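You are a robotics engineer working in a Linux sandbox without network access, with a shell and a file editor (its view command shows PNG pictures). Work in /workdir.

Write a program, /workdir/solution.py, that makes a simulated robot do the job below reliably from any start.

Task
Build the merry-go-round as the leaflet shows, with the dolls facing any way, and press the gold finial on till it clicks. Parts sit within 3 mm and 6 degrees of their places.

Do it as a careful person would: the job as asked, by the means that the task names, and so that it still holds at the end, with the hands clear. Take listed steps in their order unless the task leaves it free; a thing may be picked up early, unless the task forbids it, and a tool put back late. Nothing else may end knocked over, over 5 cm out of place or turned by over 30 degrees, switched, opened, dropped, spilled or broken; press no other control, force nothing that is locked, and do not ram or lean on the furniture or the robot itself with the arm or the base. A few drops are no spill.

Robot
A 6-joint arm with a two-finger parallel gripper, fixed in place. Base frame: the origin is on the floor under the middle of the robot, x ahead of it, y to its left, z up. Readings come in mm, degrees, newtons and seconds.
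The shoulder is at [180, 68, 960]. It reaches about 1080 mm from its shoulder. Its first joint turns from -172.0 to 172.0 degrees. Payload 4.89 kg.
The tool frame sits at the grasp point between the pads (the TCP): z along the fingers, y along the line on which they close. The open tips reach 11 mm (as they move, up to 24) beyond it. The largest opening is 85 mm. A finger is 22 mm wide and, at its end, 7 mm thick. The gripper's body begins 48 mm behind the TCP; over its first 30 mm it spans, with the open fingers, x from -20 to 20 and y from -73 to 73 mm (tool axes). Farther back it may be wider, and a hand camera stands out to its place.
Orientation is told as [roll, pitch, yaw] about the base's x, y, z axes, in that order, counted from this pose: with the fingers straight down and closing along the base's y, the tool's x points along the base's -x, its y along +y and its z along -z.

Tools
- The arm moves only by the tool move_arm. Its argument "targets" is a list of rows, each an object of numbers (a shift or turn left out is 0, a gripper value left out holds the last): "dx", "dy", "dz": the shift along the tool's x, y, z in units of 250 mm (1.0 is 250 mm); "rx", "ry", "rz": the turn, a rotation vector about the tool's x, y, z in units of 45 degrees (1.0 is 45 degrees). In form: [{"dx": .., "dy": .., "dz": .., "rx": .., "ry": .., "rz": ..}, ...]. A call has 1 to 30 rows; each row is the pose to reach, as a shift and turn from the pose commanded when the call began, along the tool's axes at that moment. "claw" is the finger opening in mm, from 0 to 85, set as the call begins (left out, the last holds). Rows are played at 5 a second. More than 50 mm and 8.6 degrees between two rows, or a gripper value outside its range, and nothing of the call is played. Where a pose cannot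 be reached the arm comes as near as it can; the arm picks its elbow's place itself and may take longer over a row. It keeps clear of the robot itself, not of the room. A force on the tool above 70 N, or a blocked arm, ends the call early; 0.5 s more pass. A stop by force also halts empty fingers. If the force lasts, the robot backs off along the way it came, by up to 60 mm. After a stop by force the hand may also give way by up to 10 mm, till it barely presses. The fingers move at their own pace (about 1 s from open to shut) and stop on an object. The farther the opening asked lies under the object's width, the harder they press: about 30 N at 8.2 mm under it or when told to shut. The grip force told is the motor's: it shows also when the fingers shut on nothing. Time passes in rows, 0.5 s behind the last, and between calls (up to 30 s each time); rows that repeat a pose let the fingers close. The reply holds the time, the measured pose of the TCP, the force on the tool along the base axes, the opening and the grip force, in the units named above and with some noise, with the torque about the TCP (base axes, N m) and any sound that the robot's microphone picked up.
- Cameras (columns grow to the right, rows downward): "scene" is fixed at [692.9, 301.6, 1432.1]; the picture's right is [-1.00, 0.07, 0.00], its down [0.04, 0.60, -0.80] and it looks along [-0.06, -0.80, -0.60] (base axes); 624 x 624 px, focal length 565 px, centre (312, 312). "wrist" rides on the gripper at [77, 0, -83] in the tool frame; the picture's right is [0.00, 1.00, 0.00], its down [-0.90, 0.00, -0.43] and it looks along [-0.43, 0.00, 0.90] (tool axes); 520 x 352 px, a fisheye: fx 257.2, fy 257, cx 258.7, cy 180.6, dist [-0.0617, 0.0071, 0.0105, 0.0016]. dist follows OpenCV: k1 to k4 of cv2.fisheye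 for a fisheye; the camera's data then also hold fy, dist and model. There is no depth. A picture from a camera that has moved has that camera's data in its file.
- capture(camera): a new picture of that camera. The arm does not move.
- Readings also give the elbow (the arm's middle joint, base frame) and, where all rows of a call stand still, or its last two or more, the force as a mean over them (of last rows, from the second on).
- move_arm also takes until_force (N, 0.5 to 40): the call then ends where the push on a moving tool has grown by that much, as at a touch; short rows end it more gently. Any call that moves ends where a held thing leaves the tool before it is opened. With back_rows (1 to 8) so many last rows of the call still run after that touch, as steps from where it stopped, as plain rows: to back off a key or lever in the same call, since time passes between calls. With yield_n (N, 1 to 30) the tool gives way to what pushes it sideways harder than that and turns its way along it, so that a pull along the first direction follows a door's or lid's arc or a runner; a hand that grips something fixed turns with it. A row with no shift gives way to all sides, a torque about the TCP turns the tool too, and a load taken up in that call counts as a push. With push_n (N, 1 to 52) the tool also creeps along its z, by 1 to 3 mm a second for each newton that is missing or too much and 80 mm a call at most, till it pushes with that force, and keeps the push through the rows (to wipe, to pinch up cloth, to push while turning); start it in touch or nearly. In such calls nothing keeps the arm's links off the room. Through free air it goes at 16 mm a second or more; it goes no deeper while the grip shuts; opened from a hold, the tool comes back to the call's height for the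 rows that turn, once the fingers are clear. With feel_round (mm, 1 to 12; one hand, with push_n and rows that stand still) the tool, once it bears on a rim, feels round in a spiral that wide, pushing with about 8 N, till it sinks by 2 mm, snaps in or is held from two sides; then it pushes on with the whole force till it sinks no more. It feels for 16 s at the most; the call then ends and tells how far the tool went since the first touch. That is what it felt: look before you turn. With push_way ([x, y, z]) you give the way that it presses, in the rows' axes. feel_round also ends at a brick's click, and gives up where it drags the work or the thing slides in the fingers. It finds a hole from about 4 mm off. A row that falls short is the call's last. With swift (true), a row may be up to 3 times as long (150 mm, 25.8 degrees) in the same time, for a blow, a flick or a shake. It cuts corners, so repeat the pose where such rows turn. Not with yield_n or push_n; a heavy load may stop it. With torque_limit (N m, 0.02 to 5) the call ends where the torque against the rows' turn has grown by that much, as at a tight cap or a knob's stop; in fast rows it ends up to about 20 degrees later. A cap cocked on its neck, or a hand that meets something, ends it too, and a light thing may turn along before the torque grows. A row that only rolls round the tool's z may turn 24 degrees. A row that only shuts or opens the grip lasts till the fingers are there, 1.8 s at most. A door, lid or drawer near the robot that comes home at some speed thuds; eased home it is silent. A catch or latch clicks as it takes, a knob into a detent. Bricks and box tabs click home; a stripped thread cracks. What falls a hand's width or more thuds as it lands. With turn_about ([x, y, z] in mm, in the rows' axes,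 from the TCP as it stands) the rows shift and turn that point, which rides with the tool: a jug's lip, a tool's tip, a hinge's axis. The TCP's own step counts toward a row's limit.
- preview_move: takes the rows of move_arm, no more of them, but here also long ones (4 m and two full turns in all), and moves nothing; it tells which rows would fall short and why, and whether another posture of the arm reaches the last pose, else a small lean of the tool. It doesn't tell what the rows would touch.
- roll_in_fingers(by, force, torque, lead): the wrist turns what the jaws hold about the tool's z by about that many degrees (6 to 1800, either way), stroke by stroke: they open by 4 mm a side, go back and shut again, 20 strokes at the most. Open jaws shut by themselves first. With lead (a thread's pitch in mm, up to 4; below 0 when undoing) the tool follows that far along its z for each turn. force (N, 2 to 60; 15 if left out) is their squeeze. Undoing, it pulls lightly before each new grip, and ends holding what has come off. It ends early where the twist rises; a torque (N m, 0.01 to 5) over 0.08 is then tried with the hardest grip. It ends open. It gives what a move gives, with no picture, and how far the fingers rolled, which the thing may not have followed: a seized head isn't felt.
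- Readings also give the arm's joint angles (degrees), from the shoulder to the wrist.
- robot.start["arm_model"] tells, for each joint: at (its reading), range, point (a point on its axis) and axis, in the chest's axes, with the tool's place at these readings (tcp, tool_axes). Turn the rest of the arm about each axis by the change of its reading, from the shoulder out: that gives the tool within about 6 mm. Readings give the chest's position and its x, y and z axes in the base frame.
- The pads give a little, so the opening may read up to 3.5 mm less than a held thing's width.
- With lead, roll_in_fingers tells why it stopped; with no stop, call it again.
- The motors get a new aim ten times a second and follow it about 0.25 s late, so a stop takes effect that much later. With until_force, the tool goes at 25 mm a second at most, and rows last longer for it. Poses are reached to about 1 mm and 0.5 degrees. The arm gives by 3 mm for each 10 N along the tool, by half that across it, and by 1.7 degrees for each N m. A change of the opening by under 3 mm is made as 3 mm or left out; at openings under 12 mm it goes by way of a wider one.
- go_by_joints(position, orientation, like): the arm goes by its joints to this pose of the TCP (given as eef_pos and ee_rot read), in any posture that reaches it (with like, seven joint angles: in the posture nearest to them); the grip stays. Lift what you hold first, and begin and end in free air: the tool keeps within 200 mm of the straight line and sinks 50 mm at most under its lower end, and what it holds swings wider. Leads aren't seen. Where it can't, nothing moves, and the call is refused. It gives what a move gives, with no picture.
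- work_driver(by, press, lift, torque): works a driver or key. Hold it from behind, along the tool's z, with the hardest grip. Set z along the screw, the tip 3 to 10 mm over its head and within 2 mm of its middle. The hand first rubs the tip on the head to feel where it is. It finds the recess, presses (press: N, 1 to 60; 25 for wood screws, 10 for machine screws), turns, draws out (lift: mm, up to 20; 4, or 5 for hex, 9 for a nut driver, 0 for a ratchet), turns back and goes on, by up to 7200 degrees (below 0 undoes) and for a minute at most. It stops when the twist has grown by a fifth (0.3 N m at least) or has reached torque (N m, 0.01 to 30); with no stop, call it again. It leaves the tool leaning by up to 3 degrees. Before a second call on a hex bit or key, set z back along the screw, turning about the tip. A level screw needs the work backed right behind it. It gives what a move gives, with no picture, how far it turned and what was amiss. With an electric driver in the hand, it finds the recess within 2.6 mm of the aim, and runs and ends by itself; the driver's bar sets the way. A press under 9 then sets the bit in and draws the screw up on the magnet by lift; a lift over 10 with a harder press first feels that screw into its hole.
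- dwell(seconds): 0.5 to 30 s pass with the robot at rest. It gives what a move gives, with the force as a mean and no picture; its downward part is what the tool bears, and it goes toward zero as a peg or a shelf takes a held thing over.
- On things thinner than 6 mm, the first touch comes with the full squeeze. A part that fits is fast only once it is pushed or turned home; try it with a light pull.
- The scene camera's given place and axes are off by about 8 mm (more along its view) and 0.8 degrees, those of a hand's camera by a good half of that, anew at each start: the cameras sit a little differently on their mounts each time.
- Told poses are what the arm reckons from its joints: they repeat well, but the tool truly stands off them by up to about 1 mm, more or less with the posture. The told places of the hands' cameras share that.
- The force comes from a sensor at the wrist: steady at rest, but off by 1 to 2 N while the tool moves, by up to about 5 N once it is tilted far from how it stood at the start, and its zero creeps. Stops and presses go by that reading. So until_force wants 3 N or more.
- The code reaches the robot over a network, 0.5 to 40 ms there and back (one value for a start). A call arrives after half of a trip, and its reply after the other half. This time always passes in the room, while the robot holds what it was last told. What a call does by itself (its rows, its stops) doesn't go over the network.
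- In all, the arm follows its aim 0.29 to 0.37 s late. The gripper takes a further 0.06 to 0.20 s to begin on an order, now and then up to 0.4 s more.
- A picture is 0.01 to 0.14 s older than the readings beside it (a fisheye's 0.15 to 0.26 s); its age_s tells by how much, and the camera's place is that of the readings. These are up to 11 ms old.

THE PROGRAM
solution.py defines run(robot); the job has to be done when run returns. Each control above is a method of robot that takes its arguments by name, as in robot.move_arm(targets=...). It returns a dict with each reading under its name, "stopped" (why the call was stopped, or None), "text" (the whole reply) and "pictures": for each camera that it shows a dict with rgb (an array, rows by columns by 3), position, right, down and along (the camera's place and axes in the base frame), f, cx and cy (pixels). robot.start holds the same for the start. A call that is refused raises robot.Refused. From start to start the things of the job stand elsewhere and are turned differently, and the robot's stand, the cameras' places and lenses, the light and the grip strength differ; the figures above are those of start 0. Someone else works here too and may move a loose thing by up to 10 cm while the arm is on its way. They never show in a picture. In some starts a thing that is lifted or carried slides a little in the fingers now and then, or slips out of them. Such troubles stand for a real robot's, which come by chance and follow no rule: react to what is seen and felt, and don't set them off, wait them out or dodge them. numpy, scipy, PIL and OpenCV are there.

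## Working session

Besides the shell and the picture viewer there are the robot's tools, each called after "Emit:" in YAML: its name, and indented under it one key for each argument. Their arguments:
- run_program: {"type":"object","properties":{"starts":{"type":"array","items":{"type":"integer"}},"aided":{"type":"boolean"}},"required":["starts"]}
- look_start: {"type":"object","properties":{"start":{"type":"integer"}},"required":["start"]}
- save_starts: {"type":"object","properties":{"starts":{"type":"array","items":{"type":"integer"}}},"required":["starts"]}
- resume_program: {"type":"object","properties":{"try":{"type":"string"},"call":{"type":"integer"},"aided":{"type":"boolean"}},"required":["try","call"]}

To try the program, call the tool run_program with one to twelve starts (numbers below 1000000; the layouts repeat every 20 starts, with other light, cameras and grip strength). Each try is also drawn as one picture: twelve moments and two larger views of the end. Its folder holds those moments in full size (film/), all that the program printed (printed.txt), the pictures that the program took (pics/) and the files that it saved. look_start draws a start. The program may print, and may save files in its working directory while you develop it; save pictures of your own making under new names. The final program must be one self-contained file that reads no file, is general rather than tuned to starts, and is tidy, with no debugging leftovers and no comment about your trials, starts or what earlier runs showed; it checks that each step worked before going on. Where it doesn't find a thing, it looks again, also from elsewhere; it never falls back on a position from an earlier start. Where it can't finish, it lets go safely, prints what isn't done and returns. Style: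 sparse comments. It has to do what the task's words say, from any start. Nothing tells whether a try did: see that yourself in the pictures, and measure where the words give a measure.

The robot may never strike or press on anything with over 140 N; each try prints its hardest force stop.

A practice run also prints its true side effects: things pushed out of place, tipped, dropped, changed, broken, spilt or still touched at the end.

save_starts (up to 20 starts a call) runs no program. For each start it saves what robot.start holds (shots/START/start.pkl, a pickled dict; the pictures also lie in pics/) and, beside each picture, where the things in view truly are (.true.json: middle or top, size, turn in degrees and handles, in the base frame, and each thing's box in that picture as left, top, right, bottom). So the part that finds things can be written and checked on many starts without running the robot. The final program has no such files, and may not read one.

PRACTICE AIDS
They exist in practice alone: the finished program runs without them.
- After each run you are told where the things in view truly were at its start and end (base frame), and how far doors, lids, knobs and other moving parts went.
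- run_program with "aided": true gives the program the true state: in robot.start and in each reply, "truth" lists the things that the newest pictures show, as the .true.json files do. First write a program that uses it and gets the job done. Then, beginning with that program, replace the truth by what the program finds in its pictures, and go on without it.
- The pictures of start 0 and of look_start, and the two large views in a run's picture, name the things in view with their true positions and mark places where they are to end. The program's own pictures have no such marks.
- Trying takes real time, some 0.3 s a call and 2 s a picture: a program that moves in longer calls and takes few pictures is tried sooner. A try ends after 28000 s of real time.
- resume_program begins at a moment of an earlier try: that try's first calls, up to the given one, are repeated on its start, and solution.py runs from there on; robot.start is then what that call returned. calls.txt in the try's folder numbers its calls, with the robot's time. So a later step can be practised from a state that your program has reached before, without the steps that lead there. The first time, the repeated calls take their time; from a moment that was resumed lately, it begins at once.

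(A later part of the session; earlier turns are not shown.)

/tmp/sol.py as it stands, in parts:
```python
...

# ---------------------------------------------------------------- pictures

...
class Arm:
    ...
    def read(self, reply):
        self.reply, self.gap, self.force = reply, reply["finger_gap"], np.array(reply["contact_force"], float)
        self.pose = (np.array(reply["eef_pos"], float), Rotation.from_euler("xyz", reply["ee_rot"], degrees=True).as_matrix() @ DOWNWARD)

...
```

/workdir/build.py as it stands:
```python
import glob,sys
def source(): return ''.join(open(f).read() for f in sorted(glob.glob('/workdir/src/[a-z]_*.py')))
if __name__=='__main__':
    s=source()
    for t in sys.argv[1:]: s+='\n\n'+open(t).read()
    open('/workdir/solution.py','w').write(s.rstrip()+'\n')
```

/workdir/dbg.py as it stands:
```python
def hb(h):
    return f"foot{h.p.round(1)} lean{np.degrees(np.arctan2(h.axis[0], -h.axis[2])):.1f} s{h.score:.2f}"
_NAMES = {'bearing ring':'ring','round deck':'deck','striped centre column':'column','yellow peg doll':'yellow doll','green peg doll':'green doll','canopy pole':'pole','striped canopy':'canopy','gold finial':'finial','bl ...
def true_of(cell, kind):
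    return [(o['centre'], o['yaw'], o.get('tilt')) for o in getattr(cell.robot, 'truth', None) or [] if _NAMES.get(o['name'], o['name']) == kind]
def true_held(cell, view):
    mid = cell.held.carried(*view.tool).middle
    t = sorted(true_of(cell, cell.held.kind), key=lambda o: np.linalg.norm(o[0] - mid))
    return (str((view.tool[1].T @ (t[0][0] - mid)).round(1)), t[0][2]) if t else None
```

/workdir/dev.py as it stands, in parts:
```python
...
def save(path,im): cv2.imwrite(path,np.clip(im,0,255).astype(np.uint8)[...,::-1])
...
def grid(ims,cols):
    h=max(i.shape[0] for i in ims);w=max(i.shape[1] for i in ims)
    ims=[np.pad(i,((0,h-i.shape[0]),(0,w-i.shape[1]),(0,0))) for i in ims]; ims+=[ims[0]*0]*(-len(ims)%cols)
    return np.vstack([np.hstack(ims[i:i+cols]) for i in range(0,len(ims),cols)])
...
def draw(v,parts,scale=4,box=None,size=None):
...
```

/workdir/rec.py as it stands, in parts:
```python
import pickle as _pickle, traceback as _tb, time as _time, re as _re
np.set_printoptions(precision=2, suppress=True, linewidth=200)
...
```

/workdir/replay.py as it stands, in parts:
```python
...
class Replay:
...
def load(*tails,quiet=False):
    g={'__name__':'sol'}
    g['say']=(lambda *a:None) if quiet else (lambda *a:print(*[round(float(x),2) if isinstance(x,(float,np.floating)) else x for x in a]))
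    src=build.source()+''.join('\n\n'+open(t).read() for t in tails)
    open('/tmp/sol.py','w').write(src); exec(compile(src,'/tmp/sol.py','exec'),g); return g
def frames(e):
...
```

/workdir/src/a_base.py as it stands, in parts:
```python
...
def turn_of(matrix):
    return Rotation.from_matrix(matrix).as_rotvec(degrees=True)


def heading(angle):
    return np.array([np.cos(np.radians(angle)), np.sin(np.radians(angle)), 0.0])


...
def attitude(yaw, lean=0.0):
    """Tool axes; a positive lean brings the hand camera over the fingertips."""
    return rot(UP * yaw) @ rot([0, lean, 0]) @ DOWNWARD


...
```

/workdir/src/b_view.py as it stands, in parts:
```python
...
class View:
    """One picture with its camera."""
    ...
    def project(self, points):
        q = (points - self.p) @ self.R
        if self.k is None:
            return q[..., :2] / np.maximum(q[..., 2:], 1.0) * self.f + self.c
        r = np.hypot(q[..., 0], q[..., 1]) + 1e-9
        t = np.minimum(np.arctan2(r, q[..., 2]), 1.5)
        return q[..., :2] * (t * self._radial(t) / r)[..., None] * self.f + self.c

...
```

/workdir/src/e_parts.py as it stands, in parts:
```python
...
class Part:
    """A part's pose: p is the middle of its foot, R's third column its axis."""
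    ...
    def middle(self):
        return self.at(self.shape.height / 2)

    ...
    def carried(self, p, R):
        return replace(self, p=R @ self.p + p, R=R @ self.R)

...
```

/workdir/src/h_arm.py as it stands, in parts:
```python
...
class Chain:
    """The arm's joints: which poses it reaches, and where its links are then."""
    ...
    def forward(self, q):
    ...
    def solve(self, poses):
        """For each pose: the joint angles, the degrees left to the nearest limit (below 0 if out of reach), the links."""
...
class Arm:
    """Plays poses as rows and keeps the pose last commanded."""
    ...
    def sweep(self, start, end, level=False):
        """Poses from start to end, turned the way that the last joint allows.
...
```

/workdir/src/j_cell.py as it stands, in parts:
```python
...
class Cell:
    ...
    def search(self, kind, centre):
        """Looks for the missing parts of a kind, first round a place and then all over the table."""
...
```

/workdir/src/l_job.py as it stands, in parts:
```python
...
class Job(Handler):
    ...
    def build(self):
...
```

```bash
cd /workdir; for s in 0 1 8; do echo START $s; grep -v '^  #' runs/012_start$s/trace.txt | grep -E "^(held|  sunk|TROUBLE|=====)" | sed -e 's/held foot//; s/ foot//g; s/lean//g; s/Seat(kind=//' | cut -c1-170 | awk '/=====/{printf "%s %s\n",$2,$3; next}{print}' | grep -v "misses 0" ; done | tail -120
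```

```text
[-15.2   0.   27.4] 50.6 s0.75 | firm[-15.1  -0.1  27.5] 50.6 s0.74 | slid[-15.2  -0.1  27.7] 49.3 s0.74 | true ('[ 3.7 -1.  -4.7]', 4)
TROUBLE ring it met nothing where its seat should be
'ring',=18, entry=178.0,
[-11.  -0.  23.] 53.7 s0.88 | firm[-11.4  -0.1  22.6] 53.5 s0.74 | slid[-11.8  -0.2  23.4] 50.4 s0.75 | true ('[ 0.2 -1.  -0.1]', 0)
[-11.4  -0.1  22.6] 53.5 s0.74 | firm[-11.7  -0.1  23.2] 53.8 s0.65 | slid[-12.3  -0.2  24.1] 59.5 s0.67 | true ('[ 0.2 -0.6  1.3]', 1)
  sunk [  0.45   0.75 165.1 ] misses 1
  sunk [ 0.71 -0.08 17.35] misses 1
'deck',=26, entry=178.0,
[-24.2  -0.   34.4] 50.3 s0.72 | firm[-24.7   0.1  34.7] 50.2 s0.72 | slid[-24.9   0.1  35. ] 49.9 s0.72 | true ('[ 0.1 -0.9 -0.4]', 0)
[-24.7   0.1  34.7] 50.2 s0.72 | firm[-24.8   0.1  34.7] 50.2 s0.66 | slid[-24.8   0.1  34.8] 50.2 s0.66 | true ('[ 1.4 -1.  -0.2]', 0)
'column',=58, entry=178.0,
[-25.8  -0.   24.7] 52.4 s0.80 | firm[-25.7  -0.   25.5] 51.2 s0.66 | slid[-26.    0.1  27.1] 50.3 s0.68 | true ('[ 0.6 -0.4 -0.2]', 0)
[-25.7  -0.   25.5] 51.2 s0.66 | firm[-25.3  -0.1  26.4] 50.1 s0.66 | slid[-26.   -0.   27.5] 49.9 s0.67 | true ('[ 1.  -1.   0.3]', 1)
'red tub',=36,
[-1.4  0.  31.6] -0.2 s0.80 | firm[-2.3 -0.  32.4] -0.1 s0.75 | slid[-4.9 -0.1 35.6] 0.5 s0.85 | true ('[ 0.5 -0.7  0.2]', 0)
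[-2.3 -0.  32.4] -0.1 s0.75 | firm[-2.8 -0.1 33.2] -0.3 s0.74 | slid[-5.5 -0.2 36.3] 0.2 s0.84 | true ('[ 1.  -0.4 -0.6]', 1)
'red tub',=36,
[-1.3 -0.  31.2] -0.2 s0.82 | firm[-2.1 -0.1 31.9] -0.0 s0.78 | slid[-4.5 -0.2 34.8] 0.3 s0.86 | true ('[ 1.1 -0.8  0.1]', 1)
[-2.1 -0.1 31.9] -0.0 s0.78 | firm[-2.4 -0.1 32.6] -0.4 s0.67 | slid[-4.9 -0.2 35.3] 0.3 s0.73 | true ('[ 0.7 -0.6 -1.2]', 1)
  sunk [-0.44  0.79 37.24] misses 1
'blue tub',=36,
[-1.6  0.  31.2] -0.1 s0.81 | firm[-2.6 -0.1 31.4] 0.2 s0.77 | slid[-4.3 -0.1 33.4] 0.5 s0.78 | true ('[-0.6 -0.  -0.4]', 0)
[-2.6 -0.1 31.4] 0.2 s0.77 | firm[-2.7 -0.2 31.1] 0.8 s0.68 | slid[-2.6 -0.2 30.9] 1.2 s0.67 | true ('[ 0.1 -0.1 -0.5]', 0)
'blue tub',=36,
[-1.8  0.  31.9] -0.1 s0.84 | firm[-2.3 -0.1 31.8] 0.4 s0.82 | slid[-2.9 -0.1 32.4] 0.8 s0.82 | true ('[-0.5  0.5  0.5]', 1)
[-2.3 -0.1 31.8] 0.4 s0.82 | firm[-2.6 -0.1 32.2] 0.5 s0.74 | slid[-4.7 -0.1 35. ] 0.6 s0.75 | true ('[-0.4  0.1  0.3]', 0)
'yellow doll',=41,
[-21.5   0.   31. ] 57.5 s0.59 | firm[-20.9  -0.1  31.4] 56.2 s0.71 | slid[-18.6  -0.   29. ] 55.5 s0.72 | true ('[0.9 0.2 1.6]', 0)
[-20.9  -0.1  31.4] 56.2 s0.71 | firm[-21.   -0.2  30.9] 56.7 s0.72 | slid[-18.5  -0.1  28.1] 56.0 s0.76 | true ('[0.4 0.6 1.6]', 2)
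'yellow doll',=41,
[16.9  0.  36.2] -30.1 s0.68 | firm[15.6 -0.1 36.9] -29.3 s0.46 | slid[14.8 -0.  40. ] -34.1 s0.53 | true ('[ 1.   0.6 -0.6]', 0)
[15.6 -0.1 36.9] -29.3 s0.46 | firm[15.8 -0.1 37.7] -29.0 s0.56 | slid[15.5 -0.1 38.3] -29.4 s0.56 | true ('[ 1.8  0.4 -1.2]', 1)
  sunk [-0.16  0.88 54.65] misses 1
  sunk [ 0.35  0.7  54.65] misses 2
  sunk [-1.13  0.93 55.06] misses 3
  sunk [ 0.37  1.13 54.66] misses 4
  sunk [-0.71 -0.69 54.63] misses 5
  sunk [-0.83  1.33 55.16] misses 6
  sunk [ 0.53 -0.61 46.43] misses 7
'green doll',=41,
[-2.7  0.  37.9] 0.4 s0.67 | firm[-3.9 -0.  37.7] 2.9 s0.71 | slid[-1.7  0.  34.6] 4.4 s0.77 | true ('[0.9 1.1 0. ]', 1)
[-3.9 -0.  37.7] 2.9 s0.71 | firm[-3.4  0.1 37.4] 2.9 s0.67 | slid[-1.1  0.1 34.4] 4.2 s0.66 | true ('[0.3 0.5 0.4]', 3)
'green doll',=41,
[-22.5   0.   29.5] 58.2 s0.54 | firm[-21.9   0.   29.8] 56.7 s0.80 | slid[-20.    0.1  27.6] 56.3 s0.81 | true ('[-0.2  1.1  1.2]', 0)
[-21.9   0.   29.8] 56.7 s0.80 | firm[-21.7   0.1  29.6] 56.5 s0.52 | slid[-16.8  -0.3  31.7] 49.8 s0.74 | true ('[-0.6  0.4  1.8]', 2)
TROUBLE green doll it sits askew in the fingers
START 1
'ring',=18, entry=178.0,
[10.8  0.  23.5] -39.7 s0.76 | firm[ 9.8  0.1 23.6] -39.8 s0.79 | slid[ 7.4  0.1 27.2] -39.0 s0.83 | true ('[-2.3  0.5  0.4]', 0)
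[-11.9   0.   22.5] 53.8 s0.88 | firm[-12.1   0.3  24.3] 54.3 s0.68 | slid[-14.8   0.4  28.2] 47.4 s0.84 | true ('[1.3 0.7 0.8]', 0)
[-11.7   0.   22.8] 53.8 s0.85 | firm[-12.2   0.3  24.3] 54.6 s0.63 | slid[-15.1   0.4  28.3] 49.4 s0.81 | true ('[0.9 1.1 1.3]', 0)
[-15.1   0.4  28.3] 49.4 s0.81 | firm[-14.6   0.6  28. ] 49.5 s0.82 | slid[-14.1   0.6  27.3] 50.8 s0.83 | true ('[ 4.6  0.5 -4.8]', 5)
  sunk [  0.85  -0.41 160.73] misses 1
  sunk [-0.48  0.11 13.77] misses 1
TROUBLE ring it met nothing where its seat should be
'ring',=18, entry=178.0,
[-12.6   0.   22.9] 54.2 s0.89 | firm[-12.8   0.4  22.8] 53.9 s0.72 | slid[-13.    0.4  23.2] 51.4 s0.75 | true ('[ 0.2  0.6 -0.7]', 0)
[-12.8   0.4  22.8] 53.9 s0.72 | firm[-12.9   0.4  22.8] 53.9 s0.69 | slid[-13.1   0.4  23. ] 53.9 s0.70 | true ('[ 0.5  0.2 -0.8]', 1)
'deck',=26, entry=178.0,
[-24.6   0.   33.7] 50.1 s0.56 | firm[-25.3   0.4  33.7] 49.9 s0.62 | slid[-25.5   0.4  33.9] 49.7 s0.62 | true ('[ 0.6  1.  -0.6]', 0)
[-25.3   0.4  33.7] 49.9 s0.62 | firm[-25.4   0.5  33.9] 49.6 s0.60 | slid[-25.5   0.5  34. ] 49.5 s0.60 | true ('[1.2 0.7 0.1]', 1)
'column',=58, entry=178.0,
[-27.7   0.   19.2] 58.0 s0.83 | firm[-28.1   0.1  19. ] 58.3 s0.62 | slid[-28.5   0.1  19.6] 58.4 s0.63 | true ('[ 1.7  1.8 -0.8]', 0)
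TROUBLE column the arm refused a move: row 1 steps farther than a row can; nothing moved
'column',=58, entry=178.0,
[-25.6   0.   23.4] 52.4 s0.86 | firm[-25.3   0.1  24.2] 51.5 s0.69 | slid[-25.9   0.   25.2] 51.3 s0.71 | true ('[ 0.6  0.3 -1.1]', 0)
[-25.3   0.1  24.2] 51.5 s0.69 | firm[-24.8   0.1  25.3] 50.3 s0.72 | slid[-22.8   0.   29.6] 45.6 s0.77 | true ('[ 0.2 -0.1 -1.3]', 1)
'red tub',=36,
[-2.6 -0.  30.7] -0.1 s0.81 | firm[-3.6  0.3 30.9] 0.4 s0.64 | slid[-6.   0.4 33.7] 1.5 s0.78 | true ('[-0.3  1.  -0.9]', 17)
[-6.   0.4 33.7] 1.5 s0.78 | firm[-5.8  0.5 33.6] 1.8 s0.77 | slid[-5.6  0.5 33.4] 1.8 s0.77 | true ('[ 2.3 -0.5 -4. ]', 1)
'red tub',=36,
[-2.3 -0.  31.6] 0.4 s0.84 | firm[-3.   0.4 32. ] 0.7 s0.68 | slid[-5.   0.3 34.6] 1.2 s0.66 | true ('[ 0.5  0.6 -1.1]', 0)
[-3.   0.4 32. ] 0.7 s0.68 | firm[-3.1  0.6 32.7] 0.2 s0.63 | slid[-4.2  0.6 34. ] 0.3 s0.63 | true ('[ 0.3 -0.6 -1.5]', 1)
'blue tub',=36,
[-3.9  0.  31.1] 0.6 s0.83 | firm[-4.3  0.3 31.6] 0.7 s0.67 | slid[-6.2  0.3 34.1] 1.0 s0.65 | true ('[ 0.   1.3 -1.1]', 0)
[-4.3  0.3 31.6] 0.7 s0.67 | firm[-4.4  0.4 31.6] 1.2 s0.64 | slid[-4.3  0.4 31.3] 1.3 s0.67 | true ('[ 0.1  0.2 -1.5]', 1)
  sunk [-0.28 -0.09 34.69] misses 1
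'blue tub',=36,
[-2.4  0.  30.7] 0.2 s0.86 | firm[-2.9  0.3 30.9] 0.5 s0.74 | slid[-3.5  0.3 31.6] 0.9 s0.72 | true ('[ 0.4  1.2 -1.2]', 0)
[-2.9  0.3 30.9] 0.5 s0.74 | firm[-3.1  0.6 30.6] 1.6 s0.62 | slid[-3.3  0.6 30.3] 2.6 s0.60 | true ('[ 0.1  0.7 -0.9]', 1)
'yellow doll',=41,
[-22.4   0.   30.3] 57.9 s0.67 | firm[-22.2   0.6  30.4] 57.1 s0.50 | slid[-20.9   0.5  29. ] 56.6 s0.50 | true ('[ 0.6  1.9 -0.6]', 0)
[-22.2   0.6  30.4] 57.1 s0.50 | firm[-22.1   0.8  29.9] 57.4 s0.60 | slid[-20.5   0.8  28.1] 57.0 s0.62 | true ('[ 0.5  0.9 -0.2]', 1)
'yellow doll',=41,
[-22.3   0.   29.9] 58.1 s0.70 | firm[-21.7   0.4  30.2] 56.8 s0.71 | slid[-20.1   0.4  28.4] 56.3 s0.74 | true ('[0.9 1.2 0.4]', 0)
[-21.7   0.4  30.2] 56.8 s0.71 | firm[-21.6   0.6  29.5] 57.2 s0.67 | slid[-20.    0.6  27.4] 57.0 s0.70 | true ('[ 0.  -0.2  0.2]', 2)
'green doll',=41,
[-9.9  0.  37.4] 14.7 s0.60 | firm[-10.9   0.5  37.3] 16.3 s0.54 | slid[-16.    0.3  45.6] 14.4 s0.58 | true ('[-0.9  1.1 -1.2]', 0)
[-10.9   0.5  37.3] 16.3 s0.54 | firm[-10.8   0.6  36.6] 16.2 s0.52 | slid[-8.7  0.6 34.1] 16.7 s0.56 | true ('[-0.3 -0.1 -1.6]', 2)
'green doll',=41,
[-23.    0.   30.8] 57.9 s0.57 | firm[-22.6   0.3  30.5] 56.9 s0.58 | slid[-20.    0.3  27.4] 56.5 s0.55 | true ('[ 0.6  0.2 -1. ]', 0)
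[-22.6   0.3  30.5] 56.9 s0.58 | firm[-22.2   0.3  30.1] 56.8 s0.36 | slid[-16.8   0.2  31.7] 49.7 s0.60 | true ('[ 0.6 -0.1  0.1]', 1)
TROUBLE green doll it sits askew in the fingers
START 8
'ring',=18, entry=178.0,
[11.3  0.  23.2] -40.1 s0.80 | firm[10.6 -0.1 23.2] -40.3 s0.56 | slid[ 9.  -0.  25.6] -39.9 s0.57 | true ('[-1.6  1.2  1.1]', 1)
[11.5  0.  23.6] -40.1 s0.84 | firm[10.4  0.  23.4] -40.3 s0.69 | slid[ 8.   0.  27.1] -39.5 s0.72 | true ('[-1.1  1.7  0. ]', 0)
[10.4  0.  23.4] -40.3 s0.69 | firm[10.1  0.  23.7] -40.6 s0.70 | slid[ 8.6  0.  26. ] -40.6 s0.70 | true ('[-0.1  1.6  0.1]', 0)
'deck',=26, entry=178.0,
[21.1 -0.  36.9] -40.2 s0.83 | firm[20.6 -0.1 37.7] -40.2 s0.55 | slid[20.4 -0.1 38. ] -40.2 s0.54 | true ('[-0.2  2.  -0.9]', 0)
[20.6 -0.1 37.7] -40.2 s0.55 | firm[20.5 -0.  37.7] -40.0 s0.48 | slid[20.4 -0.  37.8] -40.0 s0.49 | true ('[-0.5  1.5 -0.3]', 1)
'column',=58, entry=178.0,
[19.4 -0.  31.9] -40.1 s0.81 | firm[19.1 -0.2 31.7] -39.9 s0.53 | slid[19.  -0.2 30.9] -37.7 s0.53 | true ('[0.1 1.8 0. ]', 0)
[19.1 -0.2 31.7] -39.9 s0.53 | firm[18.9  0.1 31.9] -39.2 s0.62 | slid[20.8 -0.5 25.5] -35.5 s0.64 | true ('[ 0.3  1.8 -0.2]', 0)
  sunk [  0.43  -0.16 165.58] misses 1
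  sunk [ 0.48 -0.42 58.47] misses 2
'red tub',=36,
[-2.7  0.  30.8] 0.3 s0.74 | firm[-3.1  0.  31.4] 0.4 s0.74 | slid[-5.3  0.1 34.3] 0.9 s0.78 | true ('[ 1.4  0.8 -1.2]', 22)
[-3.1  0.  31.4] 0.4 s0.74 | firm[-2.9  0.1 32. ] 0.3 s0.55 | slid[-4.8  0.1 33.6] 1.6 s0.57 | true ('[ 2.6  0.4 -0.8]', 1)
'red tub',=36,
[-1.4  0.  31.3] 0.1 s0.85 | firm[-1.9  0.1 31.9] 0.4 s0.77 | slid[-3.9  0.1 34.4] 0.8 s0.78 | true ('[ 2.5  0.3 -0.5]', 0)
[-1.9  0.1 31.9] 0.4 s0.77 | firm[-2.5  0.1 32.6] 0.3 s0.68 | slid[-4.   0.1 34.6] 0.6 s0.69 | true ('[ 0.   0.7 -1.1]', 1)
'blue tub',=36,
[-1.6 -0.  30.9] -0.2 s0.87 | firm[-2.3  0.1 31.2] -0.3 s0.76 | slid[-4.   0.1 33.5] 0.0 s0.75 | true ('[ 1.8  0.3 -0.1]', 1)
[-2.3  0.1 31.2] -0.3 s0.76 | firm[-2.8  0.1 31.7] 0.0 s0.73 | slid[-4.8  0.1 34.3] 0.6 s0.79 | true ('[ 1.8  1.2 -1.2]', 0)
'blue tub',=36,
[-2.4 -0.  30.9] 0.0 s0.88 | firm[-2.9  0.1 31.1] 0.2 s0.74 | slid[-2.4  0.1 30. ] 1.0 s0.74 | true ('[0.6 1.  0.2]', 0)
[-2.9  0.1 31.1] 0.2 s0.74 | firm[-3.3  0.  31.8] 0.1 s0.73 | slid[-5.5  0.  34.7] 0.5 s0.77 | true ('[ 1.4  0.4 -0.9]', 0)
'yellow doll',=41,
[-20.9  -0.   29.9] 57.8 s0.75 | firm[-21.    0.2  29.5] 58.7 s0.44 | slid[-29.7   0.1  37. ] 66.1 s0.54 | true ('[-0.4 -1.9  1.3]', 0)
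```

```bash
cd /workdir; cat > x4.py <<'E'
import pickle
def run(robot):
    arm = Arm(robot); rng = np.random.default_rng(1); out = []
    p0, R0 = arm.aim
    while len(out) < 500:
        b, d = rng.uniform(-115, -10), rng.uniform(450, 1000)
        p = np.r_[(arm.chain.points[0] + d * heading(b))[:2], rng.uniform(765, 1050)]
        lean = rng.choice([rng.uniform(-62, 80), rng.uniform(45, 80), rng.uniform(-62, -35)])
        R = attitude(rng.uniform(-180, 180), lean)
        if arm.chain.solve([(p, R)])[1][0] < -6.5 or arm.chain.solve([(p, R)])[1][0] == -1: continue
        poses = arm.sweep(arm.aim, (p, R))
        poses = poses[::-1][::3][::-1][1:]
        if not poses: continue
        rows = [dict(zip(("dx", "dy", "dz", "rx", "ry", "rz"), np.r_[R0.T @ (q - p0) / 250, turn_of(R0.T @ S) / 45].tolist())) for q, S in poses]
        try: text = robot.preview_move(targets=rows)["text"]
        except robot.Refused as e: text = "REFUSED " + str(e)
        out.append((poses, text))
    pickle.dump((robot.start, out), open("probe.pkl", "wb"))
    print(out[0][1][:500])
E
python3 build.py x4.py; cat > /tmp/a.py <<'E'
import pickle
L=pickle.load(open('runs/012_start4/replies.pkl','rb'))
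for n in range(164,172):
    nm,k,r=L[n]; print(n,nm,r.get('eef_pos'),[ (o['name'],o['centre']) for o in r.get('truth') or [] if o['name']=='red tub'])
print(L[170][2]['truth'][0])
E
./py /tmp/a.py
```

```text
164 move_arm [568.9, -215.6, 964.2] [('red tub', [575.0, -221.0, 947.0]), ('red tub', [615.0, -276.0, 759.0])]
165 move_arm [524.4, -583.6, 963.9] [('red tub', [525.0, -584.0, 944.0]), ('red tub', [615.0, -276.0, 759.0])]
166 move_arm [524.3, -583.0, 837.3] [('red tub', [525.0, -583.0, 818.0]), ('red tub', [615.0, -276.0, 759.0])]
167 capture None [('red tub', [525.0, -583.0, 818.0]), ('red tub', [615.0, -276.0, 759.0])]
168 move_arm [523.9, -584.2, 831.7] [('red tub', [525.0, -584.0, 812.0]), ('red tub', [615.0, -276.0, 759.0])]
169 move_arm [523.8, -584.1, 829.6] [('red tub', [525.0, -584.0, 810.0]), ('red tub', [615.0, -276.0, 759.0])]
170 move_arm [523.4, -582.5, 828.4] [('red tub', [525.0, -582.0, 809.0]), ('red tub', [615.0, -276.0, 759.0])]
171 move_arm [523.3, -584.5, 826.9] [('red tub', [524.0, -584.0, 807.0]), ('red tub', [615.0, -276.0, 759.0])]
{'name': 'bearing ring', 'centre': [566.0, -543.0, 770.0], 'size': [40.0, 40.0, 8.0], 'yaw': -113.0, 'tilt': 0, 'foot_top_z': [766.0, 774.0]}
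```

Emit:
run_program:
  starts: [1]
  aided: true

```text
start 1: the program ran to its end; ended at 18 s after 500 calls; force stops 0; side effects: none; picture: runs/013_start1/film.png
truly, at the start (base frame, mm): bearing ring middle [239.0, -789.0, 752.0], turned -121.0 degrees; round deck middle [691.0, -328.0, 764.0], turned -59.0 degrees; striped centre column middle [153.0, -598.0, 776.0], turned -14.0 degrees; red tub middle [598.0, -121.0, 756.0], turned -47.0 degrees; yellow peg doll middle [369.0, -475.0, 776.0], turned 74.0 degrees; canopy pole middle [760.0, -195.0, 790.0], turned -135.0 degrees; blue tub middle [633.0, -188.0, 759.0], turned -135.0 degrees; green peg doll middle [391.0, -426.0, 776.0], turned 0.0 degrees; canopy pole middle [792.0, -226.0, 790.0], turned -135.0 degrees; red tub middle [580.0, -241.0, 759.0], turned -135.0 degrees; yellow peg doll middle [246.0, -595.0, 776.0], turned -115.0 degrees; canopy pole middle [824.0, -258.0, 790.0], turned -135.0 degrees; blue tub middle [462.0, -385.0, 759.0], turned -27.0 degrees; green peg doll middle [142.0, -697.0, 776.0], turned 45.0 degrees; canopy pole middle [856.0, -290.0, 790.0], turned -135.0 degrees; striped canopy middle [371.0, -682.0, 773.0], turned -135.0 degrees
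truly, at the end (base frame, mm): bearing ring middle [239.0, -789.0, 752.0], turned -121.0 degrees; round deck middle [691.0, -328.0, 764.0], turned -59.0 degrees; striped centre column middle [153.0, -598.0, 776.0], turned -14.0 degrees; red tub middle [598.0, -121.0, 756.0], turned -47.0 degrees; yellow peg doll middle [369.0, -475.0, 776.0], turned 74.0 degrees; canopy pole middle [760.0, -195.0, 790.0], turned -135.0 degrees; blue tub middle [633.0, -188.0, 759.0], turned -135.0 degrees; green peg doll middle [391.0, -426.0, 776.0], turned 0.0 degrees; canopy pole middle [792.0, -226.0, 790.0], turned -135.0 degrees; red tub middle [580.0, -241.0, 759.0], turned -135.0 degrees; yellow peg doll middle [246.0, -595.0, 776.0], turned -115.0 degrees; canopy pole middle [824.0, -258.0, 790.0], turned -135.0 degrees; blue tub middle [462.0, -385.0, 759.0], turned -27.0 degrees; green peg doll middle [142.0, -697.0, 776.0], turned 45.0 degrees; canopy pole middle [856.0, -290.0, 790.0], turned -135.0 degrees; striped canopy middle [371.0, -682.0, 773.0], turned -135.0 degrees
every row is in reach
```

```bash
cd /workdir; cat > /tmp/a.py <<'E'
from dev import *
import re,collections
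st,out=pickle.load(open('runs/013_start1/probe.pkl','rb'))
ch=Chain(st)
c=collections.Counter(re.sub(r'[\d.]+','#',t)[:150] for _,t in out)
for t,n in c.most_common(6): print(n,t)
for _,t in out:
    if 'body' in t: print(t[:700]); break
for _,t in out:
    if 'body' not in t and 'every' not in t: print(t[:500]); break
L=pickle.load(open('runs/012_start4/replies.pkl','rb')); S={}
for nm,k,r in L:
    for o in (r.get('truth') or []) if isinstance(r,dict) else []: S[o['name']]=o['size']
print(S)
E
./py /tmp/a.py
```

```text
332 every row is in reach
25 would fall short: row # (row #: joint # at its end (# is at the shoulder); short by # mm and # degrees; another posture of the arm reaches the last po
18 would fall short: row #, # (row #: joint # at its end (# is at the shoulder); short by # mm and # degrees; another posture of the arm reaches the last
15 would fall short: row #, # (row #: the arm would meet the robot's body; short by # mm and # degrees; no clear posture reaches the last pose from here;
12 would fall short: row #, #, #, # (row #: joint # at its end (# is at the shoulder); short by # mm and # degrees; another posture of the arm reaches th
10 would fall short: row #, #, # (row #: the arm would meet the robot's body; short by # mm and # degrees; no clear posture reaches the last pose from he
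would fall short: row 7, 8, 9, 10, 11 (row 7: the arm would meet the robot's body; short by 19.0 mm and 20.0 degrees; another posture of the arm reaches the last pose)
would fall short: row 8, 9, 10, 11 (row 8: joint 6 at its end (1 is at the shoulder); short by 8.0 mm and 91.0 degrees; another posture of the arm reaches the last pose)
{'bearing ring': [40.0, 40.0, 8.0], 'round deck': [178.0, 178.0, 32.0], 'striped centre column': [30.0, 30.0, 57.0], 'red tub': [40.0, 40.0, 22.0], 'yellow peg doll': [22.0, 22.0, 56.0], 'canopy pole': [10.0, 10.0, 85.0], 'blue tub': [40.0, 40.0, 22.0], 'green peg doll': [22.0, 22.0, 56.0], 'striped canopy': [188.0, 188.0, 50.0]}
```

```bash
cd /workdir; cat > /tmp/a.py <<'E'
from dev import *
import re,collections
st,out=pickle.load(open('runs/013_start1/probe.pkl','rb'))
ch=Chain(st); data=[]
for poses,t in out:
    m=re.search(r'fall short: row ([\d, ]+) \(row (\d+): ([^;]*);',t)
    first=int(m.group(2))-1 if m else len(poses)
    q,sp,_=ch.solve(poses)
    for i in range(min(first+1,len(poses))): data.append((q[i],sp[i],m.group(3) if i==first else 'ok',poses[i],i==len(poses)-1))
print(collections.Counter(d[2] for d in data))
pickle.dump(data,open('/tmp/probe.pkl','wb'))
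for d in data:
    if d[2]!='ok' and d[1]>0 : print(d[0].round(0),round(d[1]),d[2][:22],d[3][0].round(0))
E
./py /tmp/a.py | head -120
```

```text
Counter({'ok': 2389, "the arm would meet the robot's body": 105, 'joint 6 at its end (1 is at the shoulder)': 60, 'joint 3 at its end (1 is at the shoulder)': 3})
[-106.   -8.  139.  158.   63.   52.] 17 the arm would meet the [ 179. -477.  980.]
[-117.    9.  103.  127.   80.  -27.] 45 the arm would meet the [ -48. -607. 1033.]
[-88.  39.  62. 100.  90.  95.] 52 joint 6 at its end (1  [ 219. -744.  974.]
[-102.   17.  113.  144.   83.   88.] 43 joint 6 at its end (1  [  97. -598.  901.]
[-108.   13.  148.  189.   67.  -54.] 8 the arm would meet the [ 148. -468.  856.]
[-117.   18.   99.  124.   79.  -98.] 45 the arm would meet the [ -52. -625.  958.]
[-113.   25.   83.   86.   81. -132.] 35 the arm would meet the [   5. -579.  966.]
[-115.   14.  100.  107.   85.  -72.] 47 the arm would meet the [ -22. -549.  963.]
[-97.  -8. 123. 138.  77.  88.] 33 joint 6 at its end (1  [ 188. -499. 1039.]
[-109.   25.   84.   89.   79. -137.] 30 the arm would meet the [  43. -591.  963.]
[-118.   11.  101.   96.   75.  -75.] 44 the arm would meet the [   6. -514.  977.]
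[-111.   21.   93.  115.   75.  -54.] 51 the arm would meet the [  21. -646.  973.]
[-113.   23.   82.   76.  104.  -61.] 49 the arm would meet the [ -72. -508.  998.]
[-101.   29.  117.  192.   75.  101.] 39 joint 6 at its end (1  [ 133. -685.  910.]
[-117.    0.  113.  129.   70.  -38.] 43 the arm would meet the [  17. -559. 1035.]
[-116.   -9.  126.  139.   70.  -60.] 30 the arm would meet the [  50. -510. 1027.]
[-115.   14.   92.   77.   71.  -49.] 47 the arm would meet the [  56. -502. 1011.]
[-81.  32. 129. 212.  38. 127.] 18 joint 6 at its end (1  [ 460. -482.  937.]
[-109.   19.  102.  134.   75.  -20.] 53 the arm would meet the [  41. -654.  954.]
[-111.   28.   82.  101.   69. -112.] 49 the arm would meet the [  42. -673.  967.]
[-114.   -5.  118.  128.   85.  -34.] 38 the arm would meet the [   6. -506. 1029.]
[-84.  34.  79.  88. 108. 103.] 52 joint 6 at its end (1  [ 177. -584.  906.]
[-71.  12. 143. 189.  45. 133.] 13 joint 6 at its end (1  [ 487. -311.  935.]
[-108.   21.  107.  102.  124.   88.] 36 the arm would meet the [ -83. -442.  891.]
[-79.  46.  81. 103. 135. 123.] 25 joint 6 at its end (1  [ 141. -636.  819.]
[-104.   17.  124.  145.   50.   97.] 30 joint 6 at its end (1  [ 222. -542.  886.]
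[-109.   20.  100.  100.  119.   83.] 41 the arm would meet the [ -87. -487.  936.]
[-113.   20.   93.  120.   83.  -64.] 49 the arm would meet the [ -44. -645.  983.]
[-114.   17.   94.  109.   81. -111.] 48 the arm would meet the [ -22. -603.  985.]
[-102.   47.   75.  166.   59.  110.] 39 joint 6 at its end (1  [ 128. -894.  967.]
[-112.    6.  131.  169.   61.  -55.] 25 the arm would meet the [ 100. -567.  969.]
[-67.  26. 133. 224.  54. 144.] 23 joint 6 at its end (1  [ 530. -396.  986.]
[-117.   -1.  117.  129.   60.    8.] 39 the arm would meet the [  65. -551. 1033.]
[-93.  59.  83. 194.  58. 115.] 38 joint 6 at its end (1  [ 280. -838.  818.]
[-93.  25.  96. 127.  29.  97.] 9 joint 6 at its end (1  [ 376. -642. 1040.]
[-56.  53.  47.  66. 107. 135.] 32 joint 6 at its end (1  [ 492. -531.  908.]
[-85.  11.  98. 120.  78. 110.] 57 joint 6 at its end (1  [ 297. -575. 1033.]
[-82.  12. 105. 105.  98. 101.] 51 joint 6 at its end (1  [ 225. -469.  945.]
[-99.  27. 124. 195.  75. 101.] 32 joint 6 at its end (1  [ 152. -642.  896.]
[-112.   16.   98.   99.   94.   -9.] 50 the arm would meet the [ -22. -519.  947.]
[ -77.   50.  142.  248.  131. -155.] 12 the arm would meet the [ 140. -443.  826.]
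[-87. -14. 139. 155.  75. 113.] 17 joint 6 at its end (1  [ 274. -412.  995.]
[-68.  41.  51.  57. 123. 142.] 25 joint 6 at its end (1  [ 302. -589. 1042.]
[-116.   17.  106.  117.   80.  -28.] 46 the arm would meet the [ -13. -553.  907.]
[-80.  37. 104. 184.  44. 122.] 24 joint 6 at its end (1  [ 479. -629.  943.]
[-117.    6.  119.  144.   84.  -13.] 37 the arm would meet the [ -44. -556.  965.]
[-86.  37. 141. 232.  23. 146.] 3 joint 6 at its end (1  [ 446. -376.  932.]
[-109.   21.   99.  117.   81.  -20.] 53 the arm would meet the [  33. -601.  917.]
[-98.  59.  51. 106.  21.  87.] 1 joint 3 at its end (1  [ 295. -871.  959.]
[-109.    7.  142.  199.  118. -159.] 8 the arm would meet the [ -81. -461.  988.]
[-98.  35. 124. 205.  70.  97.] 32 joint 6 at its end (1  [ 187. -642.  852.]
[-116.    1.  116.  131.   85.  -81.] 40 the arm would meet the [ -22. -531. 1003.]
[-117.   14.   97.  107.   70. -113.] 45 the arm would meet the [  -0. -589.  996.]
[-116.   15.  100.  112.   70.  -29.] 46 the arm would meet the [  15. -590.  973.]
[ -12.   26.  109.  168.  147. -113.] 13 the arm would meet the [ 651. -195. 1005.]
[-107.   38.  102.  160.   50.   98.] 30 joint 6 at its end (1  [ 148. -725.  858.]
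[-79.  51.  36.  68. 128. 120.] 26 joint 3 at its end (1  [ 183. -742. 1037.]
[-40.  51.  51.  96.  93. 156.] 11 joint 6 at its end (1  [ 740. -414.  899.]
[-110.   29.   98.  156.   59.  -59.] 39 the arm would meet the [  62. -751.  964.]
[-110.   20.  100.  125.   77.  -21.] 52 the arm would meet the [  27. -630.  937.]
[-109.   20.   87.  107.   93.   22.] 53 the arm would meet the [ -31. -627. 1003.]
[-106.   40.   81.  132.   48.   84.] 28 joint 6 at its end (1  [ 140. -793.  918.]
[-39.  69.  57. 152. 147.  59.] 13 the arm would meet the [ 689. -592.  810.]
[-110.   21.   91.  107.   74. -110.] 52 the arm would meet the [  47. -626.  967.]
[-115.   22.  138.  193.   87.  -25.] 18 the arm would meet the [ -22. -523.  838.]
[-31.  21.  97. 156.  77. 164.] 3 joint 6 at its end (1  [ 777. -213. 1048.]
[-113.    8.  138.  162.   51.  -78.] 18 the arm would meet the [ 160. -505.  901.]
[-119.   20.   89.  103.   83. -124.] 43 the arm would meet the [ -82. -596.  988.]
[-113.   -3.  124.  149.   77.  -43.] 32 the arm would meet the [  35. -546. 1016.]
[-98.  42.  55.  94. 127.  95.] 33 joint 6 at its end (1  [ -58. -756. 1026.]
[-101.   19.  129.  172.   76.   86.] 27 joint 6 at its end (1  [ 147. -557.  856.]
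[-118.   -1.  135.  160.   78.  -62.] 21 the arm would meet the [   3. -503.  945.]
[-112.   15.   84.   83.   89.  -19.] 50 the arm would meet the [ -10. -540. 1044.]
[-70.  65.  73. 204.  59. 146.] 21 joint 6 at its end (1  [ 600. -739.  855.]
[-123.    8.  114.  127.   67. -105.] 39 the arm would meet the [ -27. -549.  955.]
[-109.   23.  116.  175.   55.   57.] 35 the arm would meet the [ 117. -678.  953.]
[-77.  25. 121. 157.  80. 116.] 35 joint 6 at its end (1  [ 356. -487.  805.]
[-109.   13.   94.   87.  101.   86.] 53 the arm would meet the [ -10. -485.  998.]
[-124.    9.  109.  102.   79. -137.] 30 the arm would meet the [ -37. -470.  941.]
[-65.  32.  72.  64. 108. 138.] 29 joint 6 at its end (1  [ 338. -460.  988.]
[-93.  43.  89. 136.  34.  94.] 14 joint 6 at its end (1  [ 360. -704.  876.]
[-110.   -6.  130.  137.   64.  -77.] 26 the arm would meet the [ 141. -483.  976.]
[-120.   24.   83.   92.   72. -126.] 41 the arm would meet the [ -55. -614.  988.]
[-110.   22.   96.  119.   95. -109.] 52 the arm would meet the [ -41. -612.  934.]
[-116.    9.   95.   91.   74.  -70.] 46 the arm would meet the [  29. -530. 1034.]
[-86.  38. 111. 134. 136. 112.] 24 joint 6 at its end (1  [  56. -514.  767.]
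[-113.   17.  117.  166.   93.  -34.] 39 the arm would meet the [ -72. -615.  935.]
[-87.   8. 108. 119.  64.  97.] 44 joint 6 at its end (1  [ 327. -507.  996.]
[-71.  24.  89.  76. 124. 121.] 36 joint 6 at its end (1  [ 216. -466.  978.]
[-70.  39.  56.  69. 109. 125.] 42 joint 6 at its end (1  [ 330. -591. 1006.]
[-113.   17.  113.  159.   85.   41.] 43 the arm would meet the [ -46. -639.  954.]
[-115.   17.   92.   81.   71.  -48.] 47 the arm would meet the [  46. -521.  988.]
[-118.   19.   86.  105.   76. -107.] 44 the arm would meet the [ -57. -636. 1029.]
[-116.   13.   98.   95.   86.  -68.] 46 the arm would meet the [ -13. -507.  971.]
[-69.  17. 141. 168.  73. 121.] 15 joint 6 at its end (1  [ 398. -309.  791.]
[-99.  12. 104. 109. 134.  99.] 26 joint 6 at its end (1  [ -50. -509. 1022.]
[-118.   15.   99.  107.   63. -110.] 43 the arm would meet the [  19. -594.  992.]
[-117.   12.  114.  135.   73.  -94.] 42 the arm would meet the [  -0. -571.  931.]
[-113.   30.   83.  112.   68. -100.] 48 the arm would meet the [   5. -704.  945.]
[-111.   -1.  128.  151.   69.   14.] 28 the arm would meet the [  90. -536.  982.]
[-115.    6.  120.  147.   84.  -28.] 36 the arm would meet the [ -30. -555.  958.]
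[-105.   16.  100.  116.   90.   95.] 56 joint 6 at its end (1  [  39. -587.  955.]
[-115.    6.  117.  121.   85.  -19.] 39 the arm would meet the [   3. -485.  926.]
[ -8.  26. 119. 165. 148.  67.] 12 the arm would meet the [ 591. -145.  934.]
[-116.    7.  104.  108.   73.  -67.] 46 the arm would meet the [  21. -545. 1010.]
[-121.    3.  111.  110.   82. -119.] 41 the arm would meet the [ -39. -485.  977.]
[-113.   16.  116.  124.   41.   38.] 21 the arm would meet the [ 167. -571.  938.]
[-99.  20. 120. 153.  46.  87.] 26 joint 6 at its end (1  [ 272. -577.  917.]
[-110.   -7.  126.  135.   71.    1.] 30 the arm would meet the [ 111. -491.  996.]
[-32.  62.  14.  25. 108. 166.] 1 joint 6 at its end (1  [ 632. -287. 1037.]
[-110.   45.   65.  126.   43.   91.] 23 joint 6 at its end (1  [  81. -869. 1003.]
[-114.   15.  104.  139.   74.  -10.] 48 the arm would meet the [ -14. -652.  995.]
[-113.   16.  109.  123.   93.  -78.] 47 the arm would meet the [ -39. -533.  899.]
[-122.   -5.  114.  112.   68. -106.] 40 the arm would meet the [  12. -495. 1039.]
[-112.   24.   90.  141.   74.  -66.] 50 the arm would meet the [ -26. -746. 1022.]
[-109.   29.  138.  195.   35.  102.] 15 joint 6 at its end (1  [ 227. -533.  874.]
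[-106.    2.  110.  126.   85.   93.] 46 joint 6 at its end (1  [  62. -556. 1022.]
[ -71.   25.  123.  163.  156. -106.] 4 the arm would meet the [ 139. -509.  942.]
[-97.  18. 128. 182.  23. 107.] 3 joint 6 at its end (1  [ 353. -525. 1023.]
```

```bash
cd /workdir; cat > /tmp/a.py <<'E'
from dev import *
st,out=pickle.load(open('runs/013_start1/probe.pkl','rb')); ch=Chain(st)
data=[d for d in pickle.load(open('/tmp/probe.pkl','rb')) if 'joint' not in d[2]]
q=np.array([d[0] for d in data]); bad=np.array([d[2]!='ok' for d in data])
_,_,pts,_=ch.forward(q)
def plot(x,y,xl,yl):
    im=np.full((420,420,3),255,np.uint8)
    for a,b,c in sorted(zip(x,y,bad),key=lambda t:t[2]):
        cv2.circle(im,(int((a-xl[0])/(xl[1]-xl[0])*400+10),int(410-(b-yl[0])/(yl[1]-yl[0])*400)),2,(255,0,0) if c else (0,120,0),-1)
    cv2.putText(im,f'{xl} {yl}',(5,12),0,0.45,(0,0,0)); return im
save('v/probe.png',grid([plot(q[:,0],q[:,1],(-130,-90),(-30,70)),plot(pts[:,2,0],pts[:,2,1],(-150,150),(-400,100)),plot(pts[:,3,0],pts[:,3,1],(-300,200),(-850,-250)),
 plot(q[:,3],q[:,4],(0,280),(0,180)),plot(q[:,4],q[:,5],(0,180),(-180,180)),plot(q[:,0],q[:,2],(-130,-90),(0,170))],3))
for d in data:
    if d[2]!='ok' and d[0][0]>-105: print(d[0].round(0),round(d[1]))
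E
./py /tmp/a.py
```

```text
[-84.  82.  23. 113. 166. -99.] -6
[ -77.   50.  142.  248.  131. -155.] 12
[ -12.   26.  109.  168.  147. -113.] 13
[-39.  69.  57. 152. 147.  59.] 13
[ -8.  26. 119. 165. 148.  67.] 12
[ -71.   25.  123.  163.  156. -106.] 4
[-79.  21. 122. 148. 162. -95.] -2
[-101.   17.  102.   99.  129.   99.] 31
[ -84.   66.   66.  188.  153. -149.] 7
[ -74.   41.  113.  169.  154. -107.] 6
[-104.   38.   74.   79.  115.  104.] 45
[-73.  43.  80. 149. 147.  60.] 13
```

View /workdir/v/probe.png

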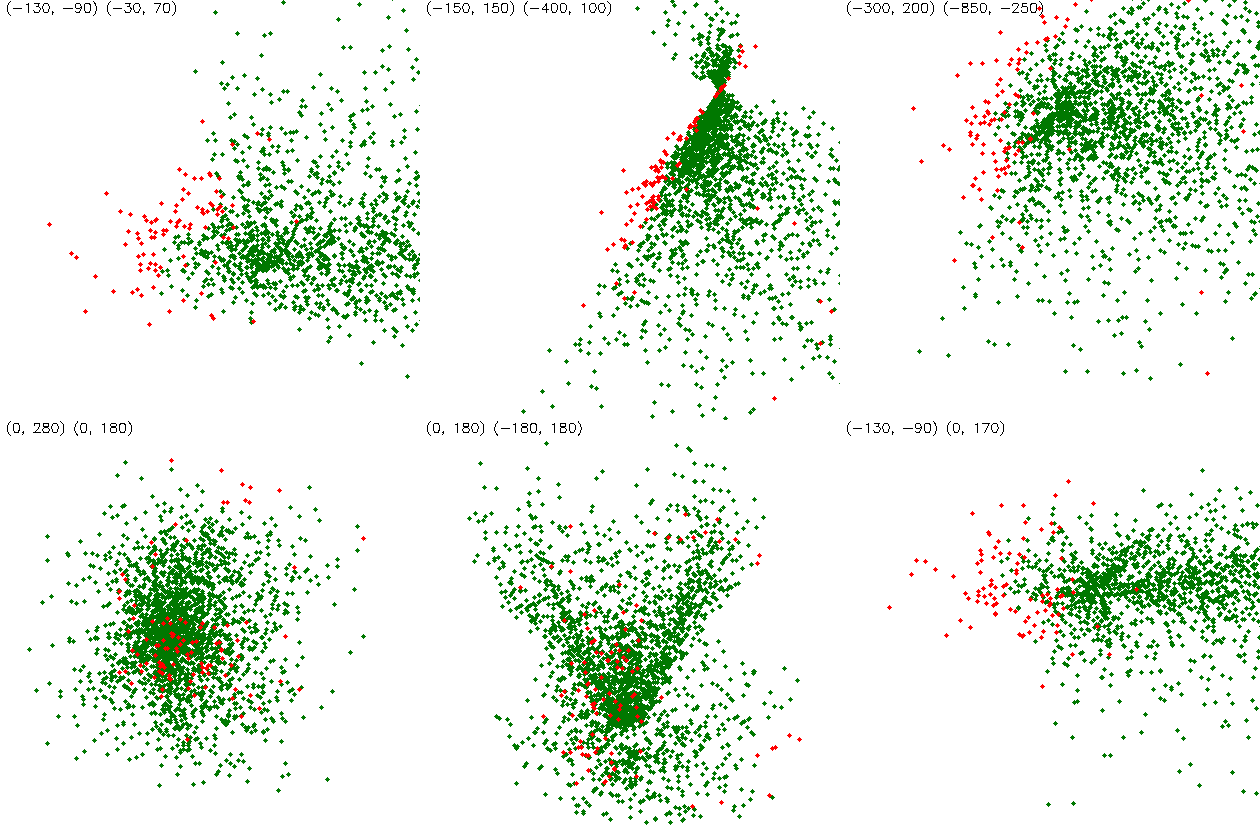

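```bash
cd /workdir; cat > ds.py <<'E'
"""dataset of in-hand views: replays recorded tries with a source snapshot and stores (kind, held prior, view, truth)"""
import sys,pickle,replay,build,numpy as np,os,re
def collect(run,src):
    g={'__name__':'sol','say':lambda *a:None}
    exec(compile(src,'/tmp/sol.py','exec'),g)
    out=[]; H=g['Handler']; old=H.sight_held
    def spy(self,view,*a,**k):
        h=self.held; out.append(dict(run=run,n=self.robot.n,kind=h.kind,p=h.p.copy(),R=h.R.copy(),truth=self.robot.truth,mount=self.mount,board=self.board.x,tool=view.tool,gap=view.gap,grey=view.grey,
            pic=self.robot.log[self.robot.n][2]['pictures']['wrist'],built=[(b.kind,b.p,b.R,b.sunk) for b in self.built],first=sys._getframe(1).f_code.co_name=='grasp'))
        return old(self,view,*a,**k)
    H.sight_held=spy
    try: g['run'](replay.Replay(run,None,False))
    except BaseException as e: print(run,repr(e)[:100])
    return out
if __name__=='__main__':
    for run in sys.argv[2:]:
        src=open(sys.argv[1]).read().split('import pickle as _pickle')[0]
        pickle.dump(collect(run,src),open(f'runs/{run}/held.pkl','wb'))
E
ls runs/012_start0; mkdir -p snap; python3 - <<'E'
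import build
open('snap/012.py','w').write(build.source()+'\n\n'+open('dbg.py').read())
E
(./py ds.py snap/012.py 012_start0 012_start1 &  ./py ds.py snap/012.py 012_start4 012_start8; wait) 2>&1 | tail
```

```text
calls.txt
film
film.png
pics
printed.txt
replies.pkl
solution.py
trace.txt
ring: it met nothing where its seat should be
green doll: it sits askew in the fingers
012_start0 TypeError("can't multiply sequence by non-int of type 'numpy.bool'")
ring: it met nothing where its seat should be
column: the arm refused a move: row 1 steps farther than a row can; nothing moved
green doll: it sits askew in the fingers
012_start1 TypeError("can't multiply sequence by non-int of type 'numpy.bool'")
The merry-go-round is built.
012_start8 TypeError("can't multiply sequence by non-int of type 'numpy.bool'")
```

```bash
cd /workdir; cat >> dev.py <<'E'
def heldset(runs):
    out=[]
    for run in runs:
        for d in pickle.load(open(f'runs/{run}/held.pkl','rb')):
            pic=dict(d['pic'],rgb=cv2.imdecode(d['pic']['rgb'],1)); v=View(pic,d['mount'],d['tool'],d['gap']); v.grey=d['grey']
            d['view']=v; d['held']=Part(d['kind'],d['p'],d['R']); out.append(d)
    return out
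E
cat > /tmp/a.py <<'E'
from dev import *
D=heldset(['012_start0','012_start1','012_start8','012_start4']); print(len(D))
ims=[]
sel=[d for d in D if d['kind']=='green doll' and d['run']!='012_start4'][2:4]+[d for d in D if d['kind']=='yellow doll' and d['run']=='012_start8']+[d for d in D if d['kind']=='ring'][:1]+[d for d in D if d['kind']=='red tub'][:1]+[d for d in D if d['kind']=='collar'][1:]+[d for d in D if d['kind']=='finial'][1:]+[d for d in D if d['kind']=='pole'][1:2]
for d in sel:
    v=d['view']; p=d['held'].carried(*v.tool); uv=v.project(p.middle[None])[0]
    ims.append(draw(v,[p],box=np.r_[uv-60,uv+60],size=320))
save('v/a.png',grid(ims,4))
E
./py /tmp/a.py
```

```text
107
```

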